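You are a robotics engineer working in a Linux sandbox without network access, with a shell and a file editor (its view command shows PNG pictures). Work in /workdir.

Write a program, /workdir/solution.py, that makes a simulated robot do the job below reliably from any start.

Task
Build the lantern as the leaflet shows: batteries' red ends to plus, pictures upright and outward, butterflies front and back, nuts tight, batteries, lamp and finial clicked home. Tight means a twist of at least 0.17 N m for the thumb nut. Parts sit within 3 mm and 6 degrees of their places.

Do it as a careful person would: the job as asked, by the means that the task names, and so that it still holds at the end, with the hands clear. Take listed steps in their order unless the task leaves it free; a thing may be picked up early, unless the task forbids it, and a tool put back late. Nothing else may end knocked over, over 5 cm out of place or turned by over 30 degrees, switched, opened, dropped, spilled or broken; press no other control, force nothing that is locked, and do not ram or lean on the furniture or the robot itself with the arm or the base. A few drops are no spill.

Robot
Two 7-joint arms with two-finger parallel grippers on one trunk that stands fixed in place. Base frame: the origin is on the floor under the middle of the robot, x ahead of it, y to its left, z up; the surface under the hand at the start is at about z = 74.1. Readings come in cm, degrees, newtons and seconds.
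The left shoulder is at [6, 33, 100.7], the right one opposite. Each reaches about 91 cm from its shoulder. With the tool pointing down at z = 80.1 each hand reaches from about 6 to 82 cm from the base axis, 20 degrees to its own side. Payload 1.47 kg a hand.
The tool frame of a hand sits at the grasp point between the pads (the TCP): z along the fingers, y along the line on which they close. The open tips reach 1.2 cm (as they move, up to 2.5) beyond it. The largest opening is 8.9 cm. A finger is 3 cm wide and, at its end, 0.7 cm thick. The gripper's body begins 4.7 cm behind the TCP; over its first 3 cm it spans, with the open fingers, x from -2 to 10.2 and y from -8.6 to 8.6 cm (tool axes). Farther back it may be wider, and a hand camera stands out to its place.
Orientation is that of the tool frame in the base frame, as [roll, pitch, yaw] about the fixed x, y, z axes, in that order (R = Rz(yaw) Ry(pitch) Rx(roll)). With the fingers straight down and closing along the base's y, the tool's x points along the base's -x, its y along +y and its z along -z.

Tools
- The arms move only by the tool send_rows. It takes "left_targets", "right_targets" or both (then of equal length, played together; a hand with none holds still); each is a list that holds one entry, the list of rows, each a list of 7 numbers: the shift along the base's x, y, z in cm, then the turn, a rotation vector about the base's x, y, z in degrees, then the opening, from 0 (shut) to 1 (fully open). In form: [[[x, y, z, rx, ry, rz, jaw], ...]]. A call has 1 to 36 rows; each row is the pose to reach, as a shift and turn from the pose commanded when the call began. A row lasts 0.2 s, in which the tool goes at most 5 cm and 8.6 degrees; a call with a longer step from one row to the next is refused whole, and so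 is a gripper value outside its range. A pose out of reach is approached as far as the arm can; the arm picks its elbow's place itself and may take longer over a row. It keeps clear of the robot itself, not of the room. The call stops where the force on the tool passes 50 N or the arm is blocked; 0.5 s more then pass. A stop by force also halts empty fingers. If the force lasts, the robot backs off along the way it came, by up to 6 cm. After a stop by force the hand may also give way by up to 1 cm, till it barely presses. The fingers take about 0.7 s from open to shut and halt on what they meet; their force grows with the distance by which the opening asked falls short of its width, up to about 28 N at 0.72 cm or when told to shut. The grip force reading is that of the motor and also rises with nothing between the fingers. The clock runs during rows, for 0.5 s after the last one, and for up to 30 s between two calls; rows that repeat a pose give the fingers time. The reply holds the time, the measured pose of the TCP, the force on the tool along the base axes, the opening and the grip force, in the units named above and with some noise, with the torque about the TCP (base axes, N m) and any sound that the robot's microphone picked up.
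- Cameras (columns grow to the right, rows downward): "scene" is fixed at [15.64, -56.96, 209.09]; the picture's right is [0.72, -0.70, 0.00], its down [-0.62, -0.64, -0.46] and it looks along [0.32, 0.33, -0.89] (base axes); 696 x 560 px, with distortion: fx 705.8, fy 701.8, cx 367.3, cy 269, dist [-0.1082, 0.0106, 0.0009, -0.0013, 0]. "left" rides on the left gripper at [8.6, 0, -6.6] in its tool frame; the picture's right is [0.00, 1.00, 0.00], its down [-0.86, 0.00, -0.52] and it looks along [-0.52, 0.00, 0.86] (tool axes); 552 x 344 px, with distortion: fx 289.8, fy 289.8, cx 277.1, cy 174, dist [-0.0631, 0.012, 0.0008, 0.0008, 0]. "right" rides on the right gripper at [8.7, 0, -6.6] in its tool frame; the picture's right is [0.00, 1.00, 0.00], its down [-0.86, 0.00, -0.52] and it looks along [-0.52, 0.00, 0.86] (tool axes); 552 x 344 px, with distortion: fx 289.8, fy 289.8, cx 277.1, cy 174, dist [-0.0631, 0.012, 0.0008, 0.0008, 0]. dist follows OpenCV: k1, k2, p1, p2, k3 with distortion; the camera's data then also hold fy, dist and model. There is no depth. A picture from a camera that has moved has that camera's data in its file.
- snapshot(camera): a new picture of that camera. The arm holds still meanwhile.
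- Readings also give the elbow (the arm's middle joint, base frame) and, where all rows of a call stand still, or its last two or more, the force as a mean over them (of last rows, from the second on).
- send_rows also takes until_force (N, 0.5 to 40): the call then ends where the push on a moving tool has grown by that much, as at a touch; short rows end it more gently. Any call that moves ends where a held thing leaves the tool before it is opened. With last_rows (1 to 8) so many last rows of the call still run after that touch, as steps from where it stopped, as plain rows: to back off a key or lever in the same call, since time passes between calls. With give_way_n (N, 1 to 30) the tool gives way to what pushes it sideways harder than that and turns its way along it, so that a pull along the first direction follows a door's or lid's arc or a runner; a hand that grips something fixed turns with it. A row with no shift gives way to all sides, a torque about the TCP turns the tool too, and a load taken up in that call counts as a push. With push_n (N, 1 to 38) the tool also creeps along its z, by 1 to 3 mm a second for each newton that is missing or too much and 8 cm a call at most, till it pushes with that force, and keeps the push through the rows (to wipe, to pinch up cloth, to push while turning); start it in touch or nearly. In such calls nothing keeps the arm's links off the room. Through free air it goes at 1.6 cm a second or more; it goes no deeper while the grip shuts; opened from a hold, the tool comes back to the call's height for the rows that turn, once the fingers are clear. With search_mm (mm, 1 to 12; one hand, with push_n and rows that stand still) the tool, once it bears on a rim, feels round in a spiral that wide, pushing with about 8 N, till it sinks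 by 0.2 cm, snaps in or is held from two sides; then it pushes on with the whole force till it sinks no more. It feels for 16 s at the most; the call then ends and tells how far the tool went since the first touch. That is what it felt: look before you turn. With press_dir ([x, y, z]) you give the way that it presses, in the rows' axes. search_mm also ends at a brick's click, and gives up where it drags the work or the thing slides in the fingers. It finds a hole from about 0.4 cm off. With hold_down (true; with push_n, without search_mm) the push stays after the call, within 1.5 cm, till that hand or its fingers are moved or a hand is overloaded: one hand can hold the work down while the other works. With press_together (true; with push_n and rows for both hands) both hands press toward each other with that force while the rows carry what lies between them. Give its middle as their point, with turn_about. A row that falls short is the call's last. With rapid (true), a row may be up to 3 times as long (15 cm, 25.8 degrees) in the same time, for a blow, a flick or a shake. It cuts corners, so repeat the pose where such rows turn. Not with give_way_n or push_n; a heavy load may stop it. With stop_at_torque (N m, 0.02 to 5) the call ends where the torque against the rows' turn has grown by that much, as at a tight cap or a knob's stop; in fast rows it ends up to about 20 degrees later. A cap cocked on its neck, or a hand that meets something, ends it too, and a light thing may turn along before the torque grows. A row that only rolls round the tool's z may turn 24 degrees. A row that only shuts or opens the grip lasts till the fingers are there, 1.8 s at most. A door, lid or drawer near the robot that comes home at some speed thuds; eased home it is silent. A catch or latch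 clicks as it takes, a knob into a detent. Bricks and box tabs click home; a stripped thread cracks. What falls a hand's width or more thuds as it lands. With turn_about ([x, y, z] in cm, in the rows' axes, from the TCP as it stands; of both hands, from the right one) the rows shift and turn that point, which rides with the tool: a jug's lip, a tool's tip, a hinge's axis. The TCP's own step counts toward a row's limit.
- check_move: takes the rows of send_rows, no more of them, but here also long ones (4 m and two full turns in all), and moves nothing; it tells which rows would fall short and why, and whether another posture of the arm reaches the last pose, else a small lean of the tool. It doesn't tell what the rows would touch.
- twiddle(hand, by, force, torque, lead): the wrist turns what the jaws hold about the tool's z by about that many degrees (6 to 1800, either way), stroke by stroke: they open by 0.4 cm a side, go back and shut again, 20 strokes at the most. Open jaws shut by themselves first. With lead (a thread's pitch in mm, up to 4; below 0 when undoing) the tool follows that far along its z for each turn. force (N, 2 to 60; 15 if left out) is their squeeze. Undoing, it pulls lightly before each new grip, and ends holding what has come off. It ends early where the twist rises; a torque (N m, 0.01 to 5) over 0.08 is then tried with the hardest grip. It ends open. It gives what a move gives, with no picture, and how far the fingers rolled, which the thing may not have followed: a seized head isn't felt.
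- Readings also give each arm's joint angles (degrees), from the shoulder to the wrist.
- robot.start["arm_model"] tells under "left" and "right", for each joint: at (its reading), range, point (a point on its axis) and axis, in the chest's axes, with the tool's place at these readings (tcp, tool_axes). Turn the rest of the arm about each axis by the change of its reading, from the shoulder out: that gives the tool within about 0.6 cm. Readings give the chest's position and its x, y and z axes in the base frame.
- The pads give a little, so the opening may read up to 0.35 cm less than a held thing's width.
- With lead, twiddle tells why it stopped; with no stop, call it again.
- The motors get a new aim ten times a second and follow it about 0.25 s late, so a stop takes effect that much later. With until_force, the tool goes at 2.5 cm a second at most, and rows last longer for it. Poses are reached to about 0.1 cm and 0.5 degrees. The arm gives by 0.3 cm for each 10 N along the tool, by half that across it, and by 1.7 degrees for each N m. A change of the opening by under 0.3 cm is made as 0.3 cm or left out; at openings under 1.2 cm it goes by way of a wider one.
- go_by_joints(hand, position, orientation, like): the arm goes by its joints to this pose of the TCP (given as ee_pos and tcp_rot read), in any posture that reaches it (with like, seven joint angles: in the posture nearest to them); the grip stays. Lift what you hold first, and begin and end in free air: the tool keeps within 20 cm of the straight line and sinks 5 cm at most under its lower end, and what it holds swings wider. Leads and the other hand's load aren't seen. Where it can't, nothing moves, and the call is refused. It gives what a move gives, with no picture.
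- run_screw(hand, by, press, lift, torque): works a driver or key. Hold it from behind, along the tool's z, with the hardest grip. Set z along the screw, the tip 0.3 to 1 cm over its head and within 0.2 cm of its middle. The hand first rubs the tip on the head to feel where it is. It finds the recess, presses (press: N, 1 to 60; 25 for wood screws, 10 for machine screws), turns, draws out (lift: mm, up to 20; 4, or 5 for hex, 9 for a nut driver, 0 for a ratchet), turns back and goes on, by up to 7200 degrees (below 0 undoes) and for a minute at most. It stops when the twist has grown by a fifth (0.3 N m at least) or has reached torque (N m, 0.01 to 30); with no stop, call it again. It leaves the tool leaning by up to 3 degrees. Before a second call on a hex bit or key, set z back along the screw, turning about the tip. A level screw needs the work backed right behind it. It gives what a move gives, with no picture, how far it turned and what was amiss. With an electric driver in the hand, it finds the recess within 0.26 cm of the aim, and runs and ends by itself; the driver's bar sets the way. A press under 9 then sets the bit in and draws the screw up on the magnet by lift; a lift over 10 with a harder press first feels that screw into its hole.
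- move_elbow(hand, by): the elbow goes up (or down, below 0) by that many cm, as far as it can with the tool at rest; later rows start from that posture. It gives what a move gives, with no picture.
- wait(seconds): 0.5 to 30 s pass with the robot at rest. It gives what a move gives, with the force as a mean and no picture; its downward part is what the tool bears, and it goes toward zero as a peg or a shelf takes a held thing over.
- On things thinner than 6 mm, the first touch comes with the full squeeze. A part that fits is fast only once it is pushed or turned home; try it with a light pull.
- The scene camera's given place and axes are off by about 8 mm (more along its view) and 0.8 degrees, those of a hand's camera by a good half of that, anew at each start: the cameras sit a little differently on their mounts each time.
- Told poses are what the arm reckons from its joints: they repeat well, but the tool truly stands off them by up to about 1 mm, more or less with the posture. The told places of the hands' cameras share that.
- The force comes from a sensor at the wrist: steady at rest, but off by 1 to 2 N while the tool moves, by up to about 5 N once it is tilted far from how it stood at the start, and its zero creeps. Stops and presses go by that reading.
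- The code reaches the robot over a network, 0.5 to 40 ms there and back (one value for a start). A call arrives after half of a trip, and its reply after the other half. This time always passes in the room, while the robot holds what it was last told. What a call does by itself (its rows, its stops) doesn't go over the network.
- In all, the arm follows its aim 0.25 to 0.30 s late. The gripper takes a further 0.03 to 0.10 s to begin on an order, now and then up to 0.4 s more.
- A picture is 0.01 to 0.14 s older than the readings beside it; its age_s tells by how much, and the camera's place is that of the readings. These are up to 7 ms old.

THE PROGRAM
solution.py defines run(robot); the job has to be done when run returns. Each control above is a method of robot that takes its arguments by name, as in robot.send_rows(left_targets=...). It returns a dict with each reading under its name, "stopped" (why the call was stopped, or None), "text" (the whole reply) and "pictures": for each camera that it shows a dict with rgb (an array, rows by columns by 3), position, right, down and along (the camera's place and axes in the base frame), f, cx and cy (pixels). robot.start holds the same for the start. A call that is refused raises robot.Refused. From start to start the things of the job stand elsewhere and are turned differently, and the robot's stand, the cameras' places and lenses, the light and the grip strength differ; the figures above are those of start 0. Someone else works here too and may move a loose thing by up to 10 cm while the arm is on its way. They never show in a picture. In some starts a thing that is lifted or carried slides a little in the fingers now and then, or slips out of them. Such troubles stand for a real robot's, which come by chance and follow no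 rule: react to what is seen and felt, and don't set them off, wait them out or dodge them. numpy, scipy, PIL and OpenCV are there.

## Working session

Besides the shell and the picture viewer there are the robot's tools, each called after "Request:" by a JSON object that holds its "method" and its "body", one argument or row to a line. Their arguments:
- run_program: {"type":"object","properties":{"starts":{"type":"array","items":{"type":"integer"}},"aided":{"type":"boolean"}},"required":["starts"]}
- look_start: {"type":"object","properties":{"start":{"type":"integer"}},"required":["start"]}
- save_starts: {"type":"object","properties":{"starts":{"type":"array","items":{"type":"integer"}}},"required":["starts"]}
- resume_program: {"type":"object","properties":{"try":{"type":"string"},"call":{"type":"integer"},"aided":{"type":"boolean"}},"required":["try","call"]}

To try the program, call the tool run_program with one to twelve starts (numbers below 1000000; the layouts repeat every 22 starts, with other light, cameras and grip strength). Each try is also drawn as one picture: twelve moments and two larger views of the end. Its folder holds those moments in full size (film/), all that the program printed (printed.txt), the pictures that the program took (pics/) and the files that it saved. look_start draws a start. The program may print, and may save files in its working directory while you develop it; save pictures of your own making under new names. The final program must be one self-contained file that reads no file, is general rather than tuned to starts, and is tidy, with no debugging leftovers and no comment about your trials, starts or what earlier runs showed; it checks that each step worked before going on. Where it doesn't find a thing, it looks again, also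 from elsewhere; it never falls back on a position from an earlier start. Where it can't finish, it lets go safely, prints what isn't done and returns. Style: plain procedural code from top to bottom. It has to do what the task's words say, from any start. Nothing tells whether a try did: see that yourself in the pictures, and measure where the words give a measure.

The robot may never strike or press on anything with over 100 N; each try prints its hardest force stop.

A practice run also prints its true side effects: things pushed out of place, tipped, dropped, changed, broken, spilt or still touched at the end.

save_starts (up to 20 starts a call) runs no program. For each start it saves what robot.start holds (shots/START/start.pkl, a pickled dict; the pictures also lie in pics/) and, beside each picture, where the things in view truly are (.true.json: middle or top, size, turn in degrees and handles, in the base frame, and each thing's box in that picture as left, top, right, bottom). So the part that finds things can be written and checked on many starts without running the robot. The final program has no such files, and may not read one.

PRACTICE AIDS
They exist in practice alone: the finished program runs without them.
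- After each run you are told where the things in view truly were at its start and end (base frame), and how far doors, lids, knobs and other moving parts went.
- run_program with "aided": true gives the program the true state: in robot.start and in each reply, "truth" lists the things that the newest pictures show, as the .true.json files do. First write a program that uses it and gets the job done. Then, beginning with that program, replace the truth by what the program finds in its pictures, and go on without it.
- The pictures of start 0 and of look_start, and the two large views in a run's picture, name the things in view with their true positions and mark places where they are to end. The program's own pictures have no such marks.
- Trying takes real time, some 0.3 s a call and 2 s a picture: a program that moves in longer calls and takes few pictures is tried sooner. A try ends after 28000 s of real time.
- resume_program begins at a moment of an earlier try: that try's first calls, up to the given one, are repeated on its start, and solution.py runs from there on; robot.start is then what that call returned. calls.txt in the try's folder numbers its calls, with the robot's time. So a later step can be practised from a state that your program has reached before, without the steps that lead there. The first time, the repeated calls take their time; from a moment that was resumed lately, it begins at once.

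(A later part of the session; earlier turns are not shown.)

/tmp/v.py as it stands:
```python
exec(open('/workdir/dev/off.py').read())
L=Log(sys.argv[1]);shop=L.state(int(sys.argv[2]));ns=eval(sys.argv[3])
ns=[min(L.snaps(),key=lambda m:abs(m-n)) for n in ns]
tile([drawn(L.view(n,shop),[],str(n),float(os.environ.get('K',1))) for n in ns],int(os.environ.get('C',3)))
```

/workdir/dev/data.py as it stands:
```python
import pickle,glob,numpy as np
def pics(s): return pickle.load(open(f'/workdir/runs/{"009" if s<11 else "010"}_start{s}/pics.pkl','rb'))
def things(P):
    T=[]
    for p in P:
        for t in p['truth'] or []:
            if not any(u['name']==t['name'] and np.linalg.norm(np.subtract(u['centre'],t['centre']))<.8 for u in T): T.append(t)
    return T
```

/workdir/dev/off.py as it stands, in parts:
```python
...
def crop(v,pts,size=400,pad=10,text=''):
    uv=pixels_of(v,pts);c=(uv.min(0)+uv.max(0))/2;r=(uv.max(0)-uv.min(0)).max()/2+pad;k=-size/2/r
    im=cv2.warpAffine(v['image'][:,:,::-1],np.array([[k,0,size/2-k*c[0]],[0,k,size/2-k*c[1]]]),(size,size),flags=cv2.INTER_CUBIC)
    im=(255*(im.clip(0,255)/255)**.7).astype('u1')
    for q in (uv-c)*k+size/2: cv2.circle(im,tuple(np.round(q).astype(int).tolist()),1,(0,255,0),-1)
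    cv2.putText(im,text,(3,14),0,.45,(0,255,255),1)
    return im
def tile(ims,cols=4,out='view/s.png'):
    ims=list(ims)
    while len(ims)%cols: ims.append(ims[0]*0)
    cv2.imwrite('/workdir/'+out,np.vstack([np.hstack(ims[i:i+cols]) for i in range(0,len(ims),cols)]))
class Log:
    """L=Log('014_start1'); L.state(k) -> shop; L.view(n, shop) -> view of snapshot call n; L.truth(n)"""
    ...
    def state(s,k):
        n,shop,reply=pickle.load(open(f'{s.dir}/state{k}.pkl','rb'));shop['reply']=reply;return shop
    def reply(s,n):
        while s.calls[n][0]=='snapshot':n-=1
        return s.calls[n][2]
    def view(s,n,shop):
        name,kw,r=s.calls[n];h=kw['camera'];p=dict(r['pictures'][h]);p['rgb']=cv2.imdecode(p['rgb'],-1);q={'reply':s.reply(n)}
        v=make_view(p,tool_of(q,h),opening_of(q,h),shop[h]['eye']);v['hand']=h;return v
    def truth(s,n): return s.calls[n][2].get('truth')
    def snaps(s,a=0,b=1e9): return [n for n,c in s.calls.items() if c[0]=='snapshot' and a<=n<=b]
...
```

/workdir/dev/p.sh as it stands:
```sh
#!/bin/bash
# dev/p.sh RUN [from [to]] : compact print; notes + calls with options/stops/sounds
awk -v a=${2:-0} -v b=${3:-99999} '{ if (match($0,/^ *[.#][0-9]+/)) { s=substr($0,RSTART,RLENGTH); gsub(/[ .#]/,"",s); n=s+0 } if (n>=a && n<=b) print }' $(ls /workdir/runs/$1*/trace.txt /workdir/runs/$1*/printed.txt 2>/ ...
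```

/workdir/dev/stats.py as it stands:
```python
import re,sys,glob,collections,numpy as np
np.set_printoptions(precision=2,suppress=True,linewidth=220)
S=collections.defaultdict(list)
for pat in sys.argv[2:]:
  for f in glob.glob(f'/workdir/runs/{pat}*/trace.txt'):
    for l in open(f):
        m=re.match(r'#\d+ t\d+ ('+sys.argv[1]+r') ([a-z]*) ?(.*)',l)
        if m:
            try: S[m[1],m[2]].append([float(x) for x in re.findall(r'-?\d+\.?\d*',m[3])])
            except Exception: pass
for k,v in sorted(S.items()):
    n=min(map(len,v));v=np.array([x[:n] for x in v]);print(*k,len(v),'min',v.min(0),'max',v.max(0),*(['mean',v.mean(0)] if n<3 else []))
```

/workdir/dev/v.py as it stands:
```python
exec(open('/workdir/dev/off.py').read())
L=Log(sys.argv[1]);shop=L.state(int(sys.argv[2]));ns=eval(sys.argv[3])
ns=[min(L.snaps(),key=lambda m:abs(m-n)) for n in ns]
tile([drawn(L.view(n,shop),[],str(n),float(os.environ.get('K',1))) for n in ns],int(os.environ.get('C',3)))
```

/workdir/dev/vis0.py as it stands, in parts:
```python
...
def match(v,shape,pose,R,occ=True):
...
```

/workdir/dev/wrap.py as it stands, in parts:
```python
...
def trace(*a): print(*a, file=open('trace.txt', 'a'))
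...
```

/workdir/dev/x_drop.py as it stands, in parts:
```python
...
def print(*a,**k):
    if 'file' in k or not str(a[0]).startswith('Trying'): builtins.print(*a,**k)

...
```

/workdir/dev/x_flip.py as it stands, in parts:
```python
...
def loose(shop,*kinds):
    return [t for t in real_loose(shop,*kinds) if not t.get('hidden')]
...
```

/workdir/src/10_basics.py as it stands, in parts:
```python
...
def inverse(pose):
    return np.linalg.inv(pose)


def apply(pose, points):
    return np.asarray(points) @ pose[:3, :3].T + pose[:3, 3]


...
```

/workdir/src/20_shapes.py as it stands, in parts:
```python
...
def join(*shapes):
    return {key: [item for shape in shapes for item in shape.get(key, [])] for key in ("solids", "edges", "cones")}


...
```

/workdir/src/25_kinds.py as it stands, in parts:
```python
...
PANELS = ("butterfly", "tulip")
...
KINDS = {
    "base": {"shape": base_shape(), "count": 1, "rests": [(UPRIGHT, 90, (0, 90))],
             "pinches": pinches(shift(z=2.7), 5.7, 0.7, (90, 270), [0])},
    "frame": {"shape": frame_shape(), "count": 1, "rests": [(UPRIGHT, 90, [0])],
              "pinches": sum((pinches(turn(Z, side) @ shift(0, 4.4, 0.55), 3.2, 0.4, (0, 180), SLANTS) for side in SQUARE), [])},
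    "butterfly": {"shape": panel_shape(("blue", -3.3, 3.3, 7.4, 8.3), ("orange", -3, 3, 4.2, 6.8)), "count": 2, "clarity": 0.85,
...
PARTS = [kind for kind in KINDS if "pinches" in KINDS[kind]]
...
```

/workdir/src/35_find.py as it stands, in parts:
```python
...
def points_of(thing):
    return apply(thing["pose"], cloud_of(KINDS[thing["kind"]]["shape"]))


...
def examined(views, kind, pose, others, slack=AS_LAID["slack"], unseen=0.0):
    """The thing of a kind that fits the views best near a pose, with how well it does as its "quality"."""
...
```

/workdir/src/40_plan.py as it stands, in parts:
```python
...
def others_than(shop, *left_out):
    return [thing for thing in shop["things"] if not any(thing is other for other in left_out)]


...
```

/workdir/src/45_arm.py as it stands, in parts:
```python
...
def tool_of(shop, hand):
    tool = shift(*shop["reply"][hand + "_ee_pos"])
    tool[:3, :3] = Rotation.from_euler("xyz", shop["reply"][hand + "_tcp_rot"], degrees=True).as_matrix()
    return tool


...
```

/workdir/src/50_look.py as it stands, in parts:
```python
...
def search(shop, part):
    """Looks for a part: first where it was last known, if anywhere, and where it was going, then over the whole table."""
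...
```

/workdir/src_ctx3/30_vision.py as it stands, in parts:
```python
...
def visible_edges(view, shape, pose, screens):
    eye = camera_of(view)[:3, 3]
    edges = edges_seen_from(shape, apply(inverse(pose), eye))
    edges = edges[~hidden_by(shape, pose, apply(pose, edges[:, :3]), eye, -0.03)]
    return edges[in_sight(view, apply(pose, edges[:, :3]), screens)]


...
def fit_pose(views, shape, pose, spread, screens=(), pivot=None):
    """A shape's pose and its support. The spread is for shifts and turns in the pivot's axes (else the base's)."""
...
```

```bash
cd /workdir; PAT=. W=200 dev/p.sh 027_start95 55 100 | cut -c1-220 | head -70; python dev/v.py 027_start95 0 "[60,62,67,69,77,86]" ; echo
```

```text
   .56 send r  [44.15 21.41 77.87] F [-0.3 -0.7 0.4] T [0.11 -0.05 0] o 2.99
#57 t115 near battery 0.73 0.6 [0.13 0.22 0.01 0 0 0.46]
   .58 send r {'until_force': 6} [44.26 21.55 75.71] F [0 -0.5 0.3] T [0.06 -0.01 0.01] o 2.99
   .59 send r  [44.26 21.55 75.71] F [-0.4 -0.4 0.2] T [0.06 -0.06 0.01] o 1.39
   .60 send r  [44.27 21.48 78.75] F [-0.4 -0.5 -0.2] T [0.06 -0.04 0.02] o 1.39
   .61 send r  [44.28 21.56 93.04] F [-0.3 -0.3 -0.4] T [0.04 -0.05 0.01] o 1.39
   .62 go_b r  [47.76 17.19 93.05] F [-0.3 -0.4 -0.1] T [0.05 -0.04 0] o 1.39
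   .63 go_b r  [50.53 12.82 93.0] F [-0.2 -0.6 -0.3] T [0.07 -0.04 0] o 1.39
   .64 go_b r  [52.71 8.45 93.1] F [0 -0.7 0.3] T [0.09 -0.01 0.01] o 1.39
   .65 go_b r  [54.13 4.24 93.01] F [-0.5 -0.5 -0.2] T [0.06 -0.07 0.01] o 1.39
   .66 send r  [54.07 4.21 91.04] F [-0.4 -0.7 -0.3] T [0.1 -0.06 0] o 1.39
#67 t129 load battery 0.65 [-0.09 0.02 -0.01 0 -1.48 -0.42]
#67 t129 lantern 0.63 [-0.05 -0.02 0.01 0 0 0.13] 760.0
   .68 send r  [54.14 4.04 80.26] F [-0.2 -0.7 -0.3] T [0.1 -0.03 0.02] o 1.39
#69 t132 load battery 0.6 [-0.02 0.01 -0.03 0 -0.39 0.22]
#69 t132 lantern 0.68 [0.01 0.04 0.03 0 0 -0.06] 500.0
   .70 send r  [54.06 4.18 80.25] F [-0.5 -0.6 -0.2] T [0.1 -0.08 0.01] o 1.39
   .71 send r {'until_force': 6} [54.13 4.2 79.11] F [-0.8 -0.9 0.8] T [0.08 -0.08 0.01] o 1.39 STOP
#71 t135 touch battery 1.1
#71 t135 in battery 1.1
   .72 send r {'push_n': 12, 'press_dir': [0, 0, -1]} [54.2 4.29 79.05] F [-4.6 -4.2 12.0] T [0.18 -0.11 0.03] o 1.39
#72 t137 pushed 12.0 0.0
   .73 send r {'push_n': 22, 'press_dir': [0, 0, -1]} [54.2 4.29 78.51] F [-8.5 -6.2 20.2] T [0.22 -0.14 0.05] o 1.39
#73 t138 pushed 22.0 0.0
   .74 send r {'push_n': 30, 'press_dir': [0, 0, -1]} [54.2 4.28 78.49] F [-13.8 -10.7 30.3] T [0.26 -0.12 0.08] o 1.39
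#74 t140 pushed 30.0 0.0
   .75 send r  [54.31 4.24 78.52] F [-0.3 -0.7 0.4] T [0.12 -0.03 0.02] o 1.91
   .76 send r  [54.02 4.16 87.99] F [-0.3 -0.3 -0.3] T [0.04 -0.04 0] o 1.91
#77 t143 lantern 0.6 [0.08 -0.02 -0.07 0 0 0.04] 792.0
#77 t143 seated battery 0.47 [0.05 0.09 -0.44 0.18 -0.17 -1.66]
   .78 send r  [54.01 4.13 93.07] F [-0.5 -0.3 -0.2] T [0.04 -0.07 0.01] o 1.91
   .79 go_b r  [35.98 -39.98 106.0] F [-0.4 -0.3 0] T [0.04 -0.06 0.01] o 1.91
   .80 send l  [36.0 40.01 106.02] F [-0.4 0.2 0.3] T [-0.03 -0.05 0.01] o 0.0
   .81 go_b l  [54.12 4.14 93.05] F [-0.2 0.3 0.2] T [-0.05 -0.04 0.01] o 0.0
   .82 send l  [54.13 4.24 81.13] F [-0.5 0.3 0.3] T [-0.05 -0.07 0.01] o 0.0
   .83 send l {'until_force': 5} [54.13 4.13 80.1] F [-0.5 0 0.2] T [0 -0.06 0] o 0 STOP
   .84 send l {'push_n': 20, 'press_dir': [0, 0, -1]} [54.39 3.88 80.04] F [-4.4 0.5 20.1] T [0.23 -0.14 0.03] o 0.0
#84 t156 pushed 20.0 0.0
   .85 send l {'push_n': 30, 'press_dir': [0, 0, -1]} [54.4 3.86 80.01] F [-9.5 3.4 30.6] T [0.45 -0.08 0.03] o 0.0
#85 t158 pushed 30.0 0.0
   .86 send l {'push_n': 38, 'press_dir': [0, 0, -1]} [54.41 3.85 80.0] F [-13.4 5.4 37.8] T [0.63 -0.03 0.1] o 0.0
#86 t159 pushed 38.0 0.0
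#86 t159 pressed battery 1.12
   .87 send l  [54.07 4.21 88.6] F [-0.6 0.5 0.2] T [-0.07 -0.09 0.01] o 0.0
#87 t161 TROUBLE the battery did not click home
   .88 send l  [54.08 4.21 93.65] F [-0.4 0.3 0] T [-0.04 -0.05 0] o 0.0
   .89 go_b l  [49.09 -7.26 100.42] F [-0.4 0.5 0.2] T [-0.05 -0.06 0] o 0.0
   .90 send l  [49.04 -7.28 100.42] F [-0.5 0.4 0.2] T [-0.05 -0.07 0] o 8.87
   .92 go_b l  [61.26 13.83 100.37] F [-0.6 0.5 0.7] T [-0.05 -0.09 0] o 8.87
   .94 go_b l  [60.12 0.36 102.7] F [-0.3 0.4 0.2] T [-0.05 -0.03 0] o 8.87
#95 t171 lantern 0.15 [-2.8 1.63 -0.01 0 0 0.0] 851.0
#95 t171 lantern 0.23 [-2.6 2.7 -0.04 0 0.0 -2.96] 851.0
#95 t171 lantern 0.55 [-1.19 4.3 -0.02 0 0.0 -0.05] 851.0
#95 t171 lantern 0.55 [-2.83 0.14 -0.02 0 0 -0.04] 851.0
#95 t171 lantern 0.55 [-2.98 -2.69 -0.02 0 0 -0.03] 851.0
#95 t171 lantern 0.55 [0 0 -0.02 0 0.0 -0.01] 851.0
#96 t171 lantern 0.56 [-0.01 0.05 0.02 0 0 0.01] 884.0
#96 t171 seated battery 0.31 [0.1 0.26 0.22 0.15 -0.13 2.18]
   .97 send l  [60.12 0.38 102.73] F [-0.4 0.4 0.4] T [-0.04 -0.03 0.01] o 0.0
   .98 go_b l  [54.16 4.19 88.09] F [-0.4 0.2 0.5] T [-0.03 -0.06 0] o 0.0
   .99 send l  [54.14 4.2 81.23] F [-0.5 0.1 0.3] T [-0.02 -0.09 0.01] o 0.0
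   .100 send l {'until_force': 5} [54.12 4.13 80.05] F [-0.5 -0.2 0.9] T [-0.02 -0.04 0.01] o 0 STOP
```

View /workdir/view/s.png

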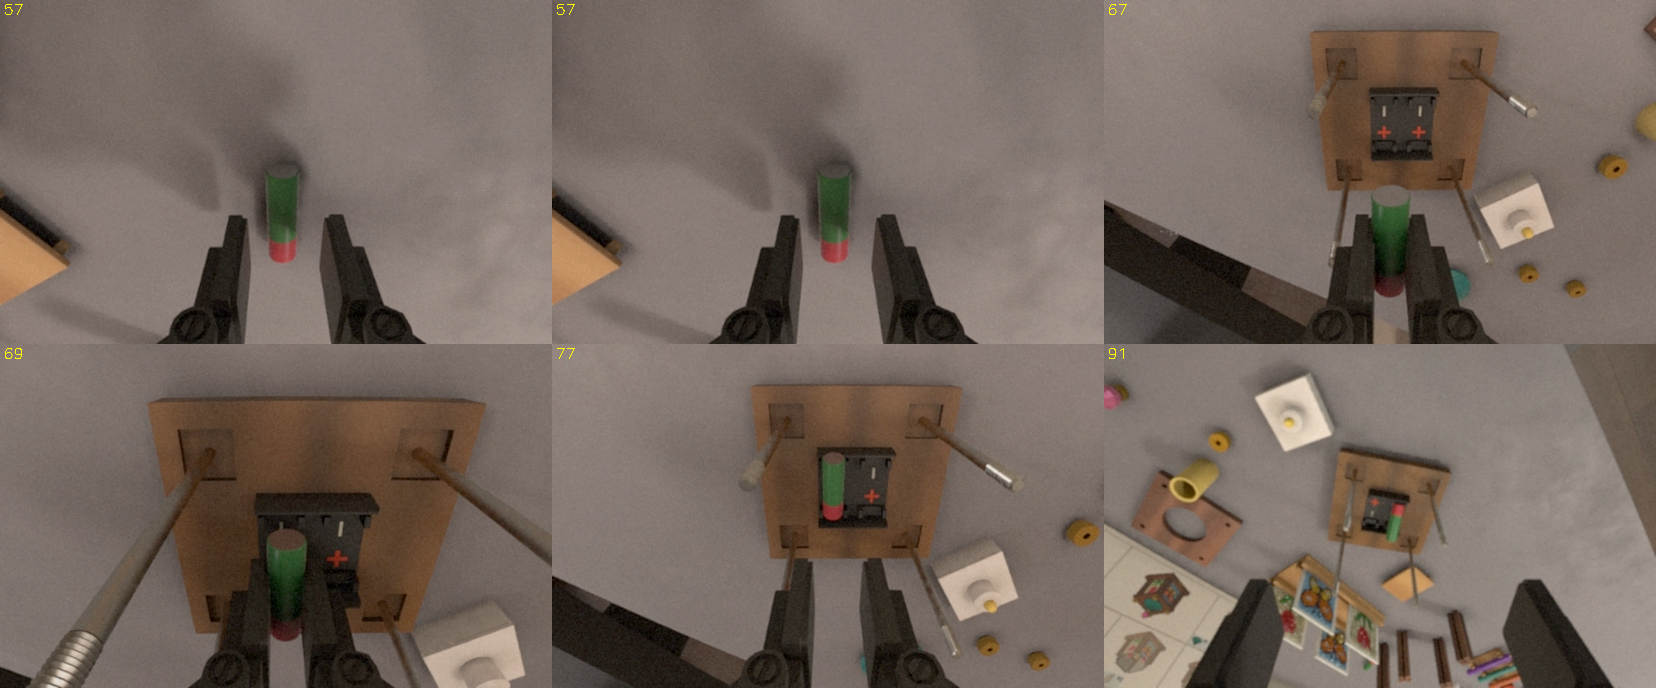

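```bash
cd /workdir; cat > /tmp/a.py <<'E'
exec(open('/workdir/dev/off.py').read())
L=Log('027_start95');shop=L.state(0)
for n in (67,69,77,91,95):
    n=min(L.snaps(),key=lambda m:abs(m-n))
    for t in L.truth(n):
        if 'batter' in t['name'] or 'base' in t['name']: print(n,{k:v for k,v in t.items() if k not in('box','size','picture')})
ims=[]
for n in (69,77,91,93,95,96):
    n=min(L.snaps(),key=lambda m:abs(m-n));v=L.view(n,shop)
    ims.append(crop(v,apply(shop['lantern'],np.array([[3,3,3],[-3,-3,3],[3,-3,3],[-3,3,3.]])),400,5,str(n)))
tile(ims,3)
E
python /tmp/a.py | cut -c1-250 | head -30; dev/stats.py 'touch' 027 2>&1 | head; grep -h "touch battery" runs/02[2-7]*/trace.txt | awk '{print $NF}' | sort -n | awk '{printf "%s ", $1}' | cut -c1-1500
```

```text
67 {'name': 'lantern base', 'centre': [55.2, 3.3, 79.5], 'yaw': -132.0, 'tilt': 0, 'foot_top_z': [73.1, 85.9]}
67 {'name': 'battery', 'centre': [54.2, 4.4, 89.2], 'yaw': -132.0, 'tilt': 1, 'foot_top_z': [88.4, 89.9]}
67 {'name': 'battery', 'centre': [78.5, 38.1, 73.8], 'yaw': -147.0, 'tilt': 0, 'foot_top_z': [73.1, 74.5]}
69 {'name': 'lantern base', 'centre': [55.2, 3.3, 79.5], 'yaw': -132.0, 'tilt': 0, 'foot_top_z': [73.1, 85.9]}
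69 {'name': 'battery', 'centre': [54.3, 4.3, 78.4], 'yaw': -132.0, 'tilt': 2, 'foot_top_z': [77.6, 79.1]}
69 {'name': 'battery', 'centre': [78.5, 38.1, 73.8], 'yaw': -147.0, 'tilt': 0, 'foot_top_z': [73.1, 74.5]}
77 {'name': 'lantern base', 'centre': [55.2, 3.3, 79.5], 'yaw': -132.0, 'tilt': 0, 'foot_top_z': [73.1, 85.9]}
77 {'name': 'battery', 'centre': [54.4, 4.6, 76.7], 'yaw': -132.0, 'tilt': 22, 'foot_top_z': [75.1, 78.2]}
77 {'name': 'battery', 'centre': [78.5, 38.1, 73.8], 'yaw': -147.0, 'tilt': 0, 'foot_top_z': [73.1, 74.5]}
91 {'name': 'lantern base', 'centre': [55.2, 3.3, 79.5], 'yaw': -132.0, 'tilt': 0, 'foot_top_z': [73.1, 85.9]}
91 {'name': 'battery', 'centre': [54.4, 4.6, 76.5], 'yaw': -133.0, 'tilt': 24, 'foot_top_z': [74.8, 78.2]}
91 {'name': 'battery', 'centre': [78.5, 38.1, 73.8], 'yaw': -147.0, 'tilt': 0, 'foot_top_z': [73.1, 74.5]}
95 {'name': 'lantern base', 'centre': [55.2, 3.3, 79.5], 'yaw': -132.0, 'tilt': 0, 'foot_top_z': [73.1, 85.9]}
95 {'name': 'battery', 'centre': [54.4, 4.6, 76.5], 'yaw': -133.0, 'tilt': 24, 'foot_top_z': [74.8, 78.2]}
95 {'name': 'battery', 'centre': [78.5, 38.1, 73.8], 'yaw': -147.0, 'tilt': 0, 'foot_top_z': [73.1, 74.5]}
bash: line 510: dev/stats.py: Permission denied
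0.24 0.27 0.31 0.35 0.42 0.42 0.42 0.42 0.44 0.45 0.45 0.46 0.47 0.47 0.48 0.48 0.48 0.49 0.5 0.5 0.5 0.5 0.51 0.51 0.51 0.52 0.52 0.52 0.52 0.53 0.53 0.55 0.55 0.55 0.56 0.56 0.57 0.57 0.59 0.59 0.6 0.61 0.61 0.61 0.61 0.61 0.61 0.62 0.62 0.62 0.62 0.65 0.66 0.67 0.67 0.68 0.69 0.69 0.71 0.72 0.72 0.72 0.74 0.74 0.75 0.76 0.76 0.77 0.77 0.77 0.78 0.78 0.78 0.78 0.79 0.79 0.79 0.8 0.8 0.8 0.81 0.81 0.81 0.81 0.81 0.82 0.84 0.84 0.84 0.86 0.86 0.87 0.87 0.88 0.89 0.9 0.9 0.93 0.95 0.96 0.98 1.06 1.06 1.08 1.1 1.14 1.16 1.16 1.2 1.21 
```

View /workdir/view/s.png

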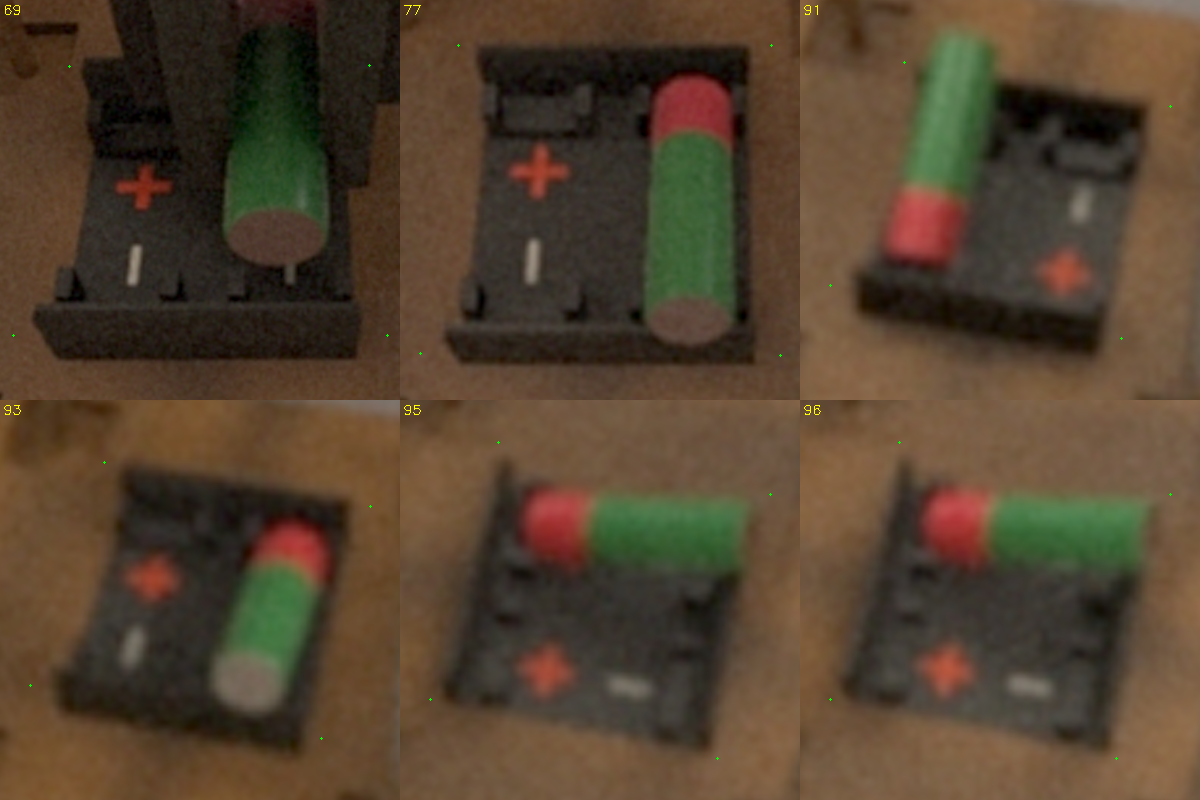

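```bash
cd /workdir; cat > /tmp/b.py <<'E'
import glob,re
rows=[]
for f in sorted(glob.glob('/workdir/runs/02[2-7]*/trace.txt')):
    T=open(f).read().split('\n')
    for i,l in enumerate(T):
        m=re.match(r'#(\d+) t\d+ touch battery (\S+)',l)
        if m:
            h=float(m[2]);z0=None;out=[]
            for k in range(i-1,i-3,-1):
                mm=re.search(r'\[(\S+) (\S+) (\S+)\] F',T[k])
                if mm: z0=float(mm[3]);break
            for l2 in T[i+1:i+40]:
                if ' take ' in l2 or 'touch battery' in l2: break
                mm=re.search(r"push_n': (\d+).*?(search)?[^\[]*\} \[(\S+) (\S+) (\S+)\] F \[(\S+) (\S+) (\S+)\](.*)",l2)
                if mm: out.append(f"{mm[1]}{'S' if 'search' in l2 else ''}:{float(mm[5])-z0+h:.2f}{'*' if 'snap' in l2 else ''}{'!' if 'STOP' in l2 else ''}")
                if 'seated' in l2: out.append('|')
            rows.append((h,f.split('/')[-2],m[1],' '.join(out)))
for r in sorted(rows):
    if r[0]>0.8 or '!' in r[3] or r[3].count('|')>1: print(*r)
print(len(rows))
E
python /tmp/b.py | cut -c1-130
```

```text
0.42 022_start57 91 12:0.40 22:0.39 30:0.39 | 38:1.00* |
0.44 023_start50 204 12:0.43 22:0.42 30:0.41 | 20:1.06* |
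0.48 023_start49 259 12:0.46 22:0.45 30:0.44 | 20:1.04* |
0.52 022_start63 91 12:0.51 22:0.50 30:0.49 | 38:1.04* |
0.52 024_start67 95 12:0.38 22:0.37 30:0.36 | 20:0.88* |
0.55 027_start92 133 12:0.53 22:0.53 30:0.52 | 20:1.04* |
0.57 027_start97 105 12:0.54 22:0.53 30:0.52 | 20:1.07* |
0.6 027_start93 155 12:0.59 22:0.57 30:0.57 | 20:1.09* |
0.61 022_start56 175 12:0.59 22:0.58 30:0.57 | 38:1.16* |
0.61 027_start89 72 12:0.60 22:0.58 30:0.57 | 20:1.15* |
0.61 027_start92 95 12:0.59 22:0.58 30:0.57 | 20:1.13* |
0.62 027_start94 123 12:0.61 22:0.60 30:0.59 | |
0.65 027_start93 95 12:0.62 22:0.61 30:0.60 | 20:1.15* |
0.66 023_start52 101 12:0.65 22:0.64 30:0.63 | 20:1.08* |
0.67 023_start48 132 12:0.66 22:0.64 30:0.64 | 20:1.15* |
0.67 025_start76 141 12:0.65 22:0.64 30:0.63 | 20:1.24* |
0.68 027_start88 122 12:0.67 22:0.66 30:0.65 | 20:1.23* |
0.69 022_start58 91 12:0.68 22:0.67 30:0.66 | 38:1.24* |
0.69 025_start82 156 12:0.67 22:0.69 30:0.68 | 20:1.26* |
0.71 023_start47 158 12:0.45 22:0.44 30:0.43 | 20:0.98* |
0.74 022_start62 68 12:0.70 22:0.51 30:0.50 | 38:1.06* |
0.74 027_start98 142 12:0.61 22:0.60 30:0.59 | 20:1.15* |
0.75 024_start69 96 12:0.60 22:0.45 30:0.42 | 20:1.16* |
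0.77 022_start54 131 12:0.75 22:0.74 30:0.70 | 38:1.29* |
0.78 024_start72 123 12:0.59 22:0.58 30:0.56 | 20:0.98* |
0.78 024_start74 246 12:0.46 22:0.44 30:0.43 | 20:1.00* |
0.79 027_start91 97 12:0.64 22:0.63 30:0.62 | 20:1.16* |
0.79 027_start97 66 12:0.56 22:0.51 30:0.50 | 20:0.96* |
0.8 023_start45 95 12:0.63 22:0.45 30:0.44 | 20:1.18* |
0.81 024_start69 134 12:0.70 22:0.06 30:-0.36* |
0.81 025_start77 102 12:0.80 22:0.78 30:0.77 | 20:1.34* |
0.81 025_start79 96 12:0.54 22:0.19* |
0.81 025_start82 106 12:0.65 22:0.02 30:-0.27* |
0.81 025_start85 135 12:0.63 22:0.10 30:-0.41* |
0.82 022_start64 112 12:0.67 22:0.22 30:-0.34* |
0.84 023_start44 162 12:0.79 22:0.03 30:-0.33* |
0.84 024_start68 128 12:0.76 22:0.07 30:-0.28* |
0.84 024_start68 97 12:0.67 22:0.07 30:-0.18* |
0.86 022_start59 90 12:0.75 22:-0.07* |
0.86 025_start85 98 12:0.72 22:0.54 30:0.53 | 20:1.26* |
0.87 022_start60 153 12:0.77 22:0.14 30:-0.28* |
0.87 023_start47 227 12:0.82 22:0.17 30:-0.24* |
0.88 022_start63 131 12:0.74 22:-0.06* |
0.89 027_start91 137 12:0.81 22:0.14 30:-0.27* |
0.9 022_start64 88 12:0.85 22:0.07 30:-0.27* |
0.9 025_start78 146 12:0.87 22:0.14 30:-0.29* |
0.93 027_start89 108 12:0.55 22:0.54 30:0.53 | 20:1.14* |
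0.95 022_start60 92 12:0.76 22:-0.04* |
0.96 023_start51 71 12:0.04* |
0.98 027_start100 131 12:0.32 22:-0.16* |
1.06 022_start58 130 12:0.05* |
1.06 024_start73 71 12:0.63 22:0.63 30:0.62 | 20:1.12* |
1.08 024_start75 240 12:0.64 22:0.04 30:-0.43* |
1.1 027_start95 71 12:1.04 22:0.50 30:0.48 | 20:2.03 30:2.00 38:1.99 |
1.14 024_start71 181 12:1.01 22:0.54 30:0.53 | 20:0.97* |
1.16 022_start61 90 12:0.09* |
1.16 025_start78 99 12:0.76 22:0.14 30:-0.35* |
1.2 027_start96 100 5:1.18 12:1.15 22:0.15 30:0.13 | 20:1.27* |
1.21 023_start46 186 5:1.19 12:1.14 22:0.16 30:0.08 | 20:1.16* |
110
```

```bash
cd /workdir; sed -n '/def battery_shape/,/^$/p' src/20_shapes.py; cat src/30_vision.py | sed -n 1,161p; grep -h "near battery" runs/027*/trace.txt | cut -c1-80
```

```text
def battery_shape():
    """The red end lies towards z."""
    return join(lathe("green", [(0.7, -2.42), (0.7, 1.05)]), lathe("red", [(0.7, 1.05), (0.7, 2.42)], rings=[1]))



# ---------------------------------------------------------------- pictures

def make_view(picture, tool, opening, eye):
    """A picture with what is needed to measure in it. The eye holds what all pictures of its camera share: the
    "mount", which corrects the camera's told place, and the "table", which is the table's colour."""
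    told = shift(*picture["position"])
    told[:3, :3] = Rotation.from_matrix(np.array([picture["right"], picture["down"], picture["along"]]).T).as_matrix()
    image = np.asarray(picture["rgb"], np.float32)
    smooth = cv2.GaussianBlur(image, (0, 0), 0.8)
    slopes = cv2.Sobel(smooth, -1, 1, 0, scale=0.125) + 1j * cv2.Sobel(smooth, -1, 0, 1, scale=0.125)
    contrast = np.sum(slopes ** 2, axis=2)
    view = {**eye, "image": image, "told": told, "tool": tool, "fingers": finger_shape(opening), "tints": {},
            "ridges": contrast / (0.5 * np.abs(contrast) + cv2.GaussianBlur(np.abs(contrast), (0, 0), 2.5) + 12),
            "lens": (picture["f"], picture["fy"], picture["cx"], picture["cy"], *picture["dist"][:4]),
            "open": np.full(image.shape[:2], 255, np.uint8)}
    for solid in view["fingers"]["solids"]:
        cv2.fillConvexPoly(view["open"], cv2.convexHull(np.int32(pixels_of(view, apply(tool, solid["cloud"])))), 0)
    return view


def camera_of(view):
    return view["told"] @ view["mount"]


def project(view, points):
    """The pixels of points that are given in the camera's frame."""
    fx, fy, cx, cy, k1, k2, p1, p2 = view["lens"]
    depth = np.maximum(points[..., 2], 0.1)
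    x, y = points[..., 0] / depth, points[..., 1] / depth
    x, y = np.clip(x, -2, 2), np.clip(y, -2, 2)
    r2 = x * x + y * y
    gain = 1 + k1 * r2 + k2 * r2 * r2
    return np.stack([fx * (x * gain + 2 * p1 * x * y + p2 * (r2 + 2 * x * x)) + cx,
                     fy * (y * gain + p1 * (r2 + 2 * y * y) + 2 * p2 * x * y) + cy], -1)


def pixels_of(view, points):
    return project(view, apply(inverse(camera_of(view)), points))


def sample(image, pixels, mode=cv2.INTER_LINEAR):
    return cv2.remap(image, pixels.astype(np.float32), None, mode)


def in_sight(view, points, screens):
    """Which points lie in the picture and behind neither the fingers nor one of the (shape, pose) screens."""
    pixels, eye = pixels_of(view, points), camera_of(view)[:3, 3]
    seen = np.all((pixels > 5) & (pixels < np.array(view["image"].shape[1::-1]) - 6), axis=1)
    for shape, pose in [(view["fingers"], view["tool"])] + screens:
        if seen.any() and length(np.cross(unit(points[seen] - eye), pose[:3, 3] - eye)).min() < length(cloud_of(shape)).max() + 0.3:
            seen[seen] = ~hidden_by(shape, pose, points[seen] + 0.3 * unit(eye - points[seen]), eye, 0.1)
    return seen


def visible_edges(view, shape, pose, screens):
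    eye = camera_of(view)[:3, 3]
    edges = edges_seen_from(shape, apply(inverse(pose), eye))
    edges = edges[~hidden_by(shape, pose, apply(pose, edges[:, :3]), eye, -0.03)]
    return edges[in_sight(view, apply(pose, edges[:, :3]), screens)]


# ---------------------------------------------------------------- fitting edges to pictures
# A sight is a (view, edges) pair. The fits seek the unknowns for which place(unknowns), a list with each sight's
# pose in its camera's frame, lays the edges on those in the pictures; spread tells how far each unknown may be off.

def linearised(sights, place, unknowns):
    """For each sight: the edges' pixels, their normals in the picture, and how the pixels move with the unknowns."""
    poses = [place(unknowns + nudge) for nudge in np.r_[[0 * unknowns], 1e-3 * np.eye(len(unknowns))]]
    result = []
    for index, (view, edges) in enumerate(sights):
        pixels = project(view, np.array([apply(pose[index], edges[:, :3]) for pose in poses]))
        tangents = unit(project(view, apply(poses[0][index], edges[:, :3] + 0.01 * edges[:, 3:])) - pixels[0])
        result.append((view, pixels[0], tangents[:, ::-1] * [1, -1], (pixels[1:] - pixels[0]) / 1e-3))
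    return result


def agreement(view, pixels, normals):
    """How clearly the picture has an edge with the given normal at each pixel, from about 0 to 1."""
    columns, rows = np.moveaxis(np.rint(pixels).astype(int), -1, 0)
    ridges = view["ridges"].take(rows * view["ridges"].shape[1] + columns, mode="clip")
    return np.clip((ridges * (normals @ [1, -1j]) ** 2).real, -0.4, 0.8) / 0.8


def rough_fit(sights, place, spread):
    """Tries many guesses and then more round the best ones."""
    random = np.random.default_rng(0)
    guesses = np.zeros((1, len(spread)))
    lines = linearised(sights, place, guesses[0])
    stride = sum(len(edges) for _, edges in sights) // 300 + 1
    for count, width in ((1200, 1.0), (40, 0.25), (25, 0.08)):
        near = guesses + random.normal(size=(count, *guesses.shape)) * spread * width
        guesses = np.r_[guesses, near.reshape(-1, len(spread))]
        scores = [agreement(view, pixels[::stride] + np.tensordot(guesses, moves[:, ::stride], 1), normals[::stride])
                  for view, pixels, normals, moves in lines]
        score = np.concatenate(scores, axis=1).mean(axis=1) - 0.004 * length(guesses / spread) ** 2
        guesses = guesses[np.argsort(-score)[:16]]
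    return guesses[0]


def nearest_edges(view, pixels, normals, reach):
    """Along each normal: the offset to the clearest edge within about reach pixels, and its clearness from 0 to 1."""
    offsets = np.arange(-reach - 1, reach + 1.01, 0.25)
    across = pixels[:, None] + normals[:, None] * offsets[:, None]
    tangents = normals[:, None, ::-1] * [1, -1]
    profile = sum(sample(view["image"], across + k * tangents, cv2.INTER_CUBIC) for k in (-1, 0, 1)) / 3
    steep = length(profile[:, 6:] - profile[:, :-6])
    before, here, after, offsets = steep[:, :-2], steep[:, 1:-1], steep[:, 2:], offsets[4:-4]
    peaks = np.where((here > before) & (here >= after), here, 0)
    best = np.arange(len(pixels)), np.argmax(peaks * np.exp(-1.4 * (offsets / reach) ** 2), axis=1)
    between = 0.125 * (before[best] - after[best]) / np.minimum(before[best] - 2 * here[best] + after[best], -1e-6)
    return offsets[best[1]] + np.clip(between, -0.125, 0.125), peaks[best] ** 2 / (peaks[best] ** 2 + 100)


def fit(sights, place, spread, rough=True):
    """The best unknowns, and how well the pictures then bear the edges out, from 0 to 1."""
    spread = np.maximum(spread, 1e-4)
    unknowns = rough_fit(sights, place, spread) if rough else np.zeros(len(spread))
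    for reach in (3, 2, 1.5) if rough else (6, 4, 3, 2, 1.5):
        lines = linearised(sights, place, unknowns)
        offsets, clearness = np.concatenate([nearest_edges(*entry[:3], reach) for entry in lines], axis=1)
        slopes = np.concatenate([np.sum(moves * normals, axis=2) for _, _, normals, moves in lines], axis=1)
        change = np.zeros(len(spread))
        for scale in np.linspace(reach, max(reach / 3, 0.7), 5):
            weights = clearness / (1 + ((offsets - change @ slopes) / scale) ** 2) ** 2
            change = np.linalg.solve(slopes * weights @ slopes.T + np.diag(spread ** -2),
                                     slopes * weights @ offsets - unknowns / spread ** 2)
        unknowns = unknowns + change
    shown = np.concatenate([agreement(*entry[:3]) for entry in lines])
    return unknowns, np.mean(np.minimum(shown, shown * np.exp(-0.7 * (offsets - change @ slopes) ** 2)))


def fit_pose(views, shape, pose, spread, screens=(), pivot=None):
    """A shape's pose and its support. The spread is for shifts and turns in the pivot's axes (else the base's)."""
    sights = [(view, visible_edges(view, shape, pose, list(screens))) for view in views]
    sights = sorted([sight for sight in sights if len(sight[1]) >= 12], key=lambda sight: -len(sight[1]))[:5]
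    if not sights:
        return pose, 0.0
    pivot = shift(*pose[:3, 3]) if pivot is None else pivot
    before, after = [inverse(camera_of(view)) @ pivot for view, _ in sights], inverse(pivot) @ pose
    step, support = fit(sights, lambda step: before @ from_step(step) @ after, spread)
    return pivot @ from_step(step) @ after, support


def calibrate(views, base=None):
    """Corrects the mount of one hand's camera by its fingers and, where its pose is given, by the lantern's base."""
    mount = views[0]["mount"]
    sights = [(view, np.concatenate(view["fingers"]["edges"])) for view in views]
    tools = [inverse(camera_of(view)) @ view["tool"] for view in views]
    if base is None:
        mount[:] = mount @ shift(*fit(sights, lambda step: shift(*-step) @ tools, [0.35, 0.35, 0.5])[0])
        return None
    base = shift(*base[:3, 3]) @ turn(Z, heading(base[:3, 0]))
    seen = [(view, visible_edges(view, KINDS["base"]["shape"], base, [])) for view in views]
    seen = [sight for sight in seen if len(sight[1]) > 100]
    bases = [inverse(camera_of(view)) @ base for view, _ in seen]
    step, _ = fit(sights + seen, lambda step: inverse(from_step(step[:6])) @ (tools + [b @ from_step(step[6:]) for b in bases]),
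                  [0.3, 0.3, 0.3, 0.5, 0.5, 0.5, 0.4, 0.4, 0.4, 0, 0, 1], rough=False)
    mount[:] = mount @ from_step(step[:6])
    return base @ from_step(step[6:])
#82 t150 near battery 0.93 0.63 [0.06 -0.05 0.01 -0.0 -0.0 -0.29]
#113 t186 near battery 0.92 0.72 [-0.04 -0.02 0.0 -0.0 0.0 0.34]
#57 t117 near battery 0.83 0.52 [-0.03 0.11 0.0 0.0 0.0 0.87]
#83 t159 near battery 0.95 0.69 [-0.03 0.01 -0.0 -0.0 0.0 -0.66]
#107 t189 near battery 0.9 0.56 [-0.02 0.08 0.0 0.0 0.0 0.55]
#57 t124 near battery 0.99 0.65 [0.02 -0.09 -0.0 0.0 0.0 0.3]
#94 t180 near battery 1.12 0.76 [-0.01 0.01 0.01 0.0 0.0 -0.23]
#83 t150 near battery 0.93 0.6 [-0.01 0.04 0.01 0.0 0.0 0.56]
#110 t189 near battery 0.89 0.59 [0.04 0.01 0.01 -0.0 -0.0 0.35]
#82 t148 near battery 0.9 0.58 [-0.05 -0.04 0.01 -0.0 0.0 0.57]
#119 t206 near battery 0.89 0.63 [0.06 -0.12 0.01 -0.0 0.0 0.03]
#82 t156 near battery 0.99 0.6 [0.02 -0.02 0.01 0.0 -0.0 0.4]
#115 t207 near battery 0.89 0.67 [0.03 -0.03 0.0 -0.0 -0.0 -0.44]
#81 t145 near battery 0.94 0.54 [0.13 0.13 0.01 -0.0 0.0 0.78]
#137 t242 near battery 1.02 0.67 [-0.01 0.13 0.0 0.0 0.0 0.36]
#81 t156 near battery 0.98 0.7 [-0.01 0.03 0.01 -0.0 -0.0 -0.02]
#108 t196 near battery 0.94 0.67 [-0.0 0.03 0.01 0.0 0.0 0.13]
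#57 t115 near battery 0.73 0.6 [0.13 0.22 0.01 0.0 -0.0 0.46]
#82 t151 near battery 0.94 0.57 [0.1 -0.08 0.01 -0.0 -0.0 -0.6]
#147 t271 near battery 0.91 0.59 [-0.03 -0.02 -0.01 -0.0 -0.0 0.46]
#173 t304 near battery 0.88 0.65 [-0.03 -0.02 0.02 -0.0 0.0 -0.05]
#54 t116 near battery 0.97 0.74 [-0.03 -0.0 0.01 0.0 0.0 0.22]
#86 t160 near battery 0.85 0.8 [-0.02 -0.01 0.01 0.0 -0.0 -0.1]
#78 t138 near battery 0.98 0.65 [-0.03 0.07 0.01 0.0 0.0 0.03]
#104 t187 near battery 0.87 0.58 [0.08 -0.02 0.01 -0.0 -0.0 -0.35]
#127 t215 near battery 0.88 0.75 [-0.01 -0.03 0.01 0.0 0.0 -0.12]
```

```bash
cd /workdir; cat > /tmp/a.py <<'E'
exec(open('/workdir/dev/off.py').read())
L=Log('027_start95');shop=L.state(0)
print(shop['table'],shop['right']['eye']['mount'][:3,3])
part=loose(shop,'battery')[0];others=others_than(shop,part)
v55,v57,v67,v69=[L.view(n,shop) for n in L.snaps(54,69)]
seen=examined([v55],'battery',part['pose'],others,(0.1,0.2,0.2),unseen=1)
near,s=fit_pose([v57],KINDS['battery']['shape'],seen['pose'],[0.15,0.15,0.03,0,0,2])
print(part['pose'][:3,3],seen['pose'][:3,3],near[:3,3],near[:3,2],[t for t in L.truth(57) if 'batt' in t['name']][0]['centre'])
def ed(v,p): return apply(p,visible_edges(v,KINDS['battery']['shape'],p,[]))
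grip=inverse(near)@tool_of({'reply':L.reply(58)},'right')
ims=[crop(v55,ed(v55,seen['pose']),400,10,'55'),crop(v57,ed(v57,seen['pose']),400,10,'57 seen'),crop(v57,ed(v57,near),400,10,'57 near')]
for v in (v67,v69): ims.append(crop(v,ed(v,v['tool']@inverse(grip)),400,10,'held'))
tile(ims,3)
E
python /tmp/a.py | cut -c1-250 | head
```

```text
73.07993610188382 [-0.26 -0.13  0.11]
[44.17 21.28 73.78] [44.17 21.38 73.57] [44.3  21.6  73.58] [ 0.31  0.95 -0.  ] [44.2, 21.3, 73.8]Traceback (most recent call last):
  File "/tmp/a.py", line 11, in <module>
    ims=[crop(v55,ed(v55,seen['pose']),400,10,'55'),crop(v57,ed(v57,seen['pose']),400,10,'57 seen'),crop(v57,ed(v57,near),400,10,'57 near')]
                  ~~^^^^^^^^^^^^^^^^^^
  File "/tmp/a.py", line 9, in ed
    def ed(v,p): return apply(p,visible_edges(v,KINDS['battery']['shape'],p,[]))
                        ~~~~~^^^^^^^^^^^^^^^^^^^^^^^^^^^^^^^^^^^^^^^^^^^^^^^^^^^
  File "/workdir/src/10_basics.py", line 52, in apply
    return np.asarray(points) @ pose[:3, :3].T + pose[:3, 3]
           ~~~~~~~~~~~~~~~~~~~^~~~~~~~~~~~~~~~
ValueError: matmul: Input operand 1 has a mismatch in its core dimension 0, with gufunc signature (n?,k),(k,m?)->(n?,m?) (size 3 is different from 6)
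```

View /workdir/view/s.png

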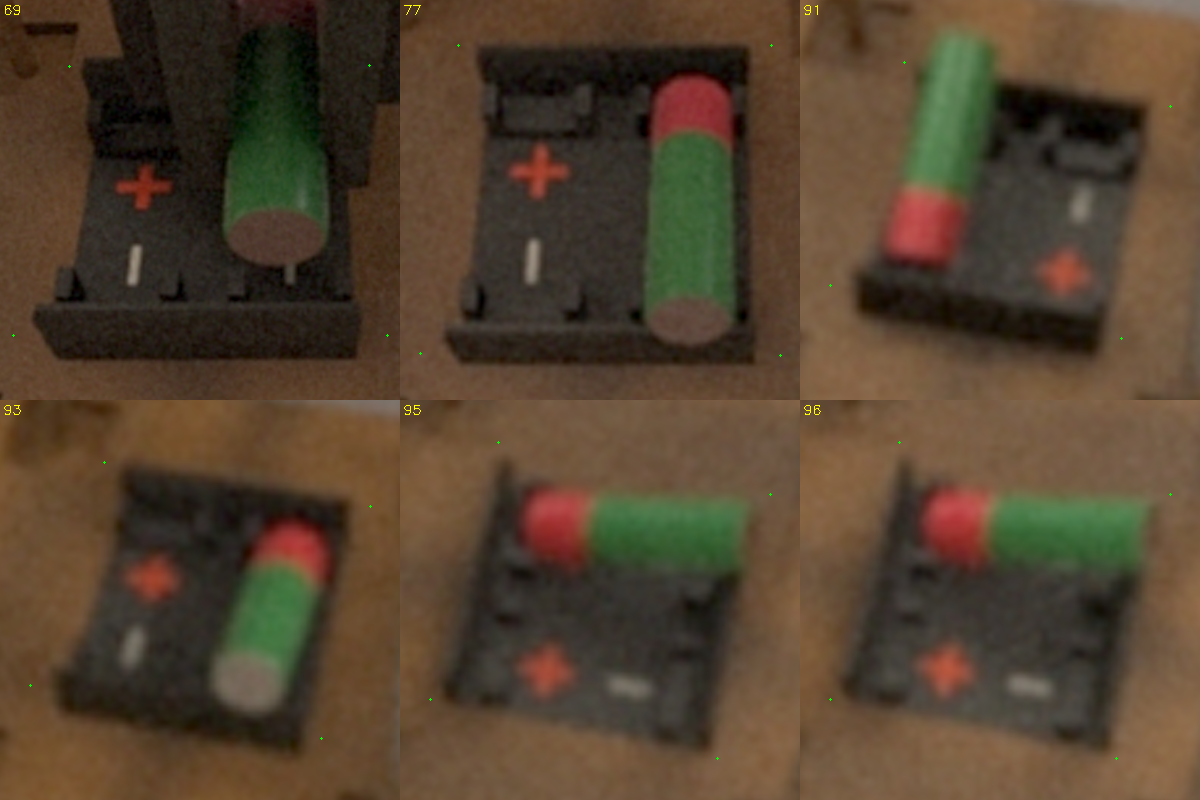

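```bash
cd /workdir; cat > /tmp/a.py <<'E'
exec(open('/workdir/dev/off.py').read())
import collections
E=collections.defaultdict(list);T=[]
for d in sorted(glob.glob('/workdir/runs/02[57]_start*')):
    L=Log(d.split('/')[-1]);shop=L.state(0)
    feet=[t['foot_top_z'][0] for n in L.snaps(0,50) for t in (L.truth(n) or []) if t['name'] in('lantern base','battery')]
    tz=np.median(feet);T.append(shop['table']-tz)
    for t in shop['things']:
        if t['kind'] in PARTS and t['kind'] not in PANELS: E[t['kind']].append(points_of(t)[:,2].min()-shop['table'])
print(np.array(T))
for k,e in E.items(): print(k,np.percentile(e,[0,10,50,90,100]))
E
python /tmp/a.py | cut -c1-250 | head -14
```

```text
[-0.01  0.03 -0.01 -0.09  0.    0.    0.01 -0.08  0.02 -0.06 -0.02  0.14 -0.03  0.03  0.02  0.03 -0.08 -0.02 -0.01  0.01 -0.02 -0.01  0.02 -0.08]
base [-0.06 -0.06 -0.01  0.02  0.08]
frame [-0.17 -0.12  0.    0.06  0.16]
roof [-0.14 -0.06  0.02  0.13  0.17]
lamp [-0.26 -0.1   0.04  0.1   0.27]
shade [-0.15 -0.09  0.03  0.11  0.16]
post [-0.18 -0.09  0.04  0.08  0.18]
battery [-0.37 -0.12 -0.02  0.08  0.24]
finial [-0.12 -0.1   0.02  0.08  0.18]
nut [-0.22 -0.11  0.02  0.1   0.21]
```

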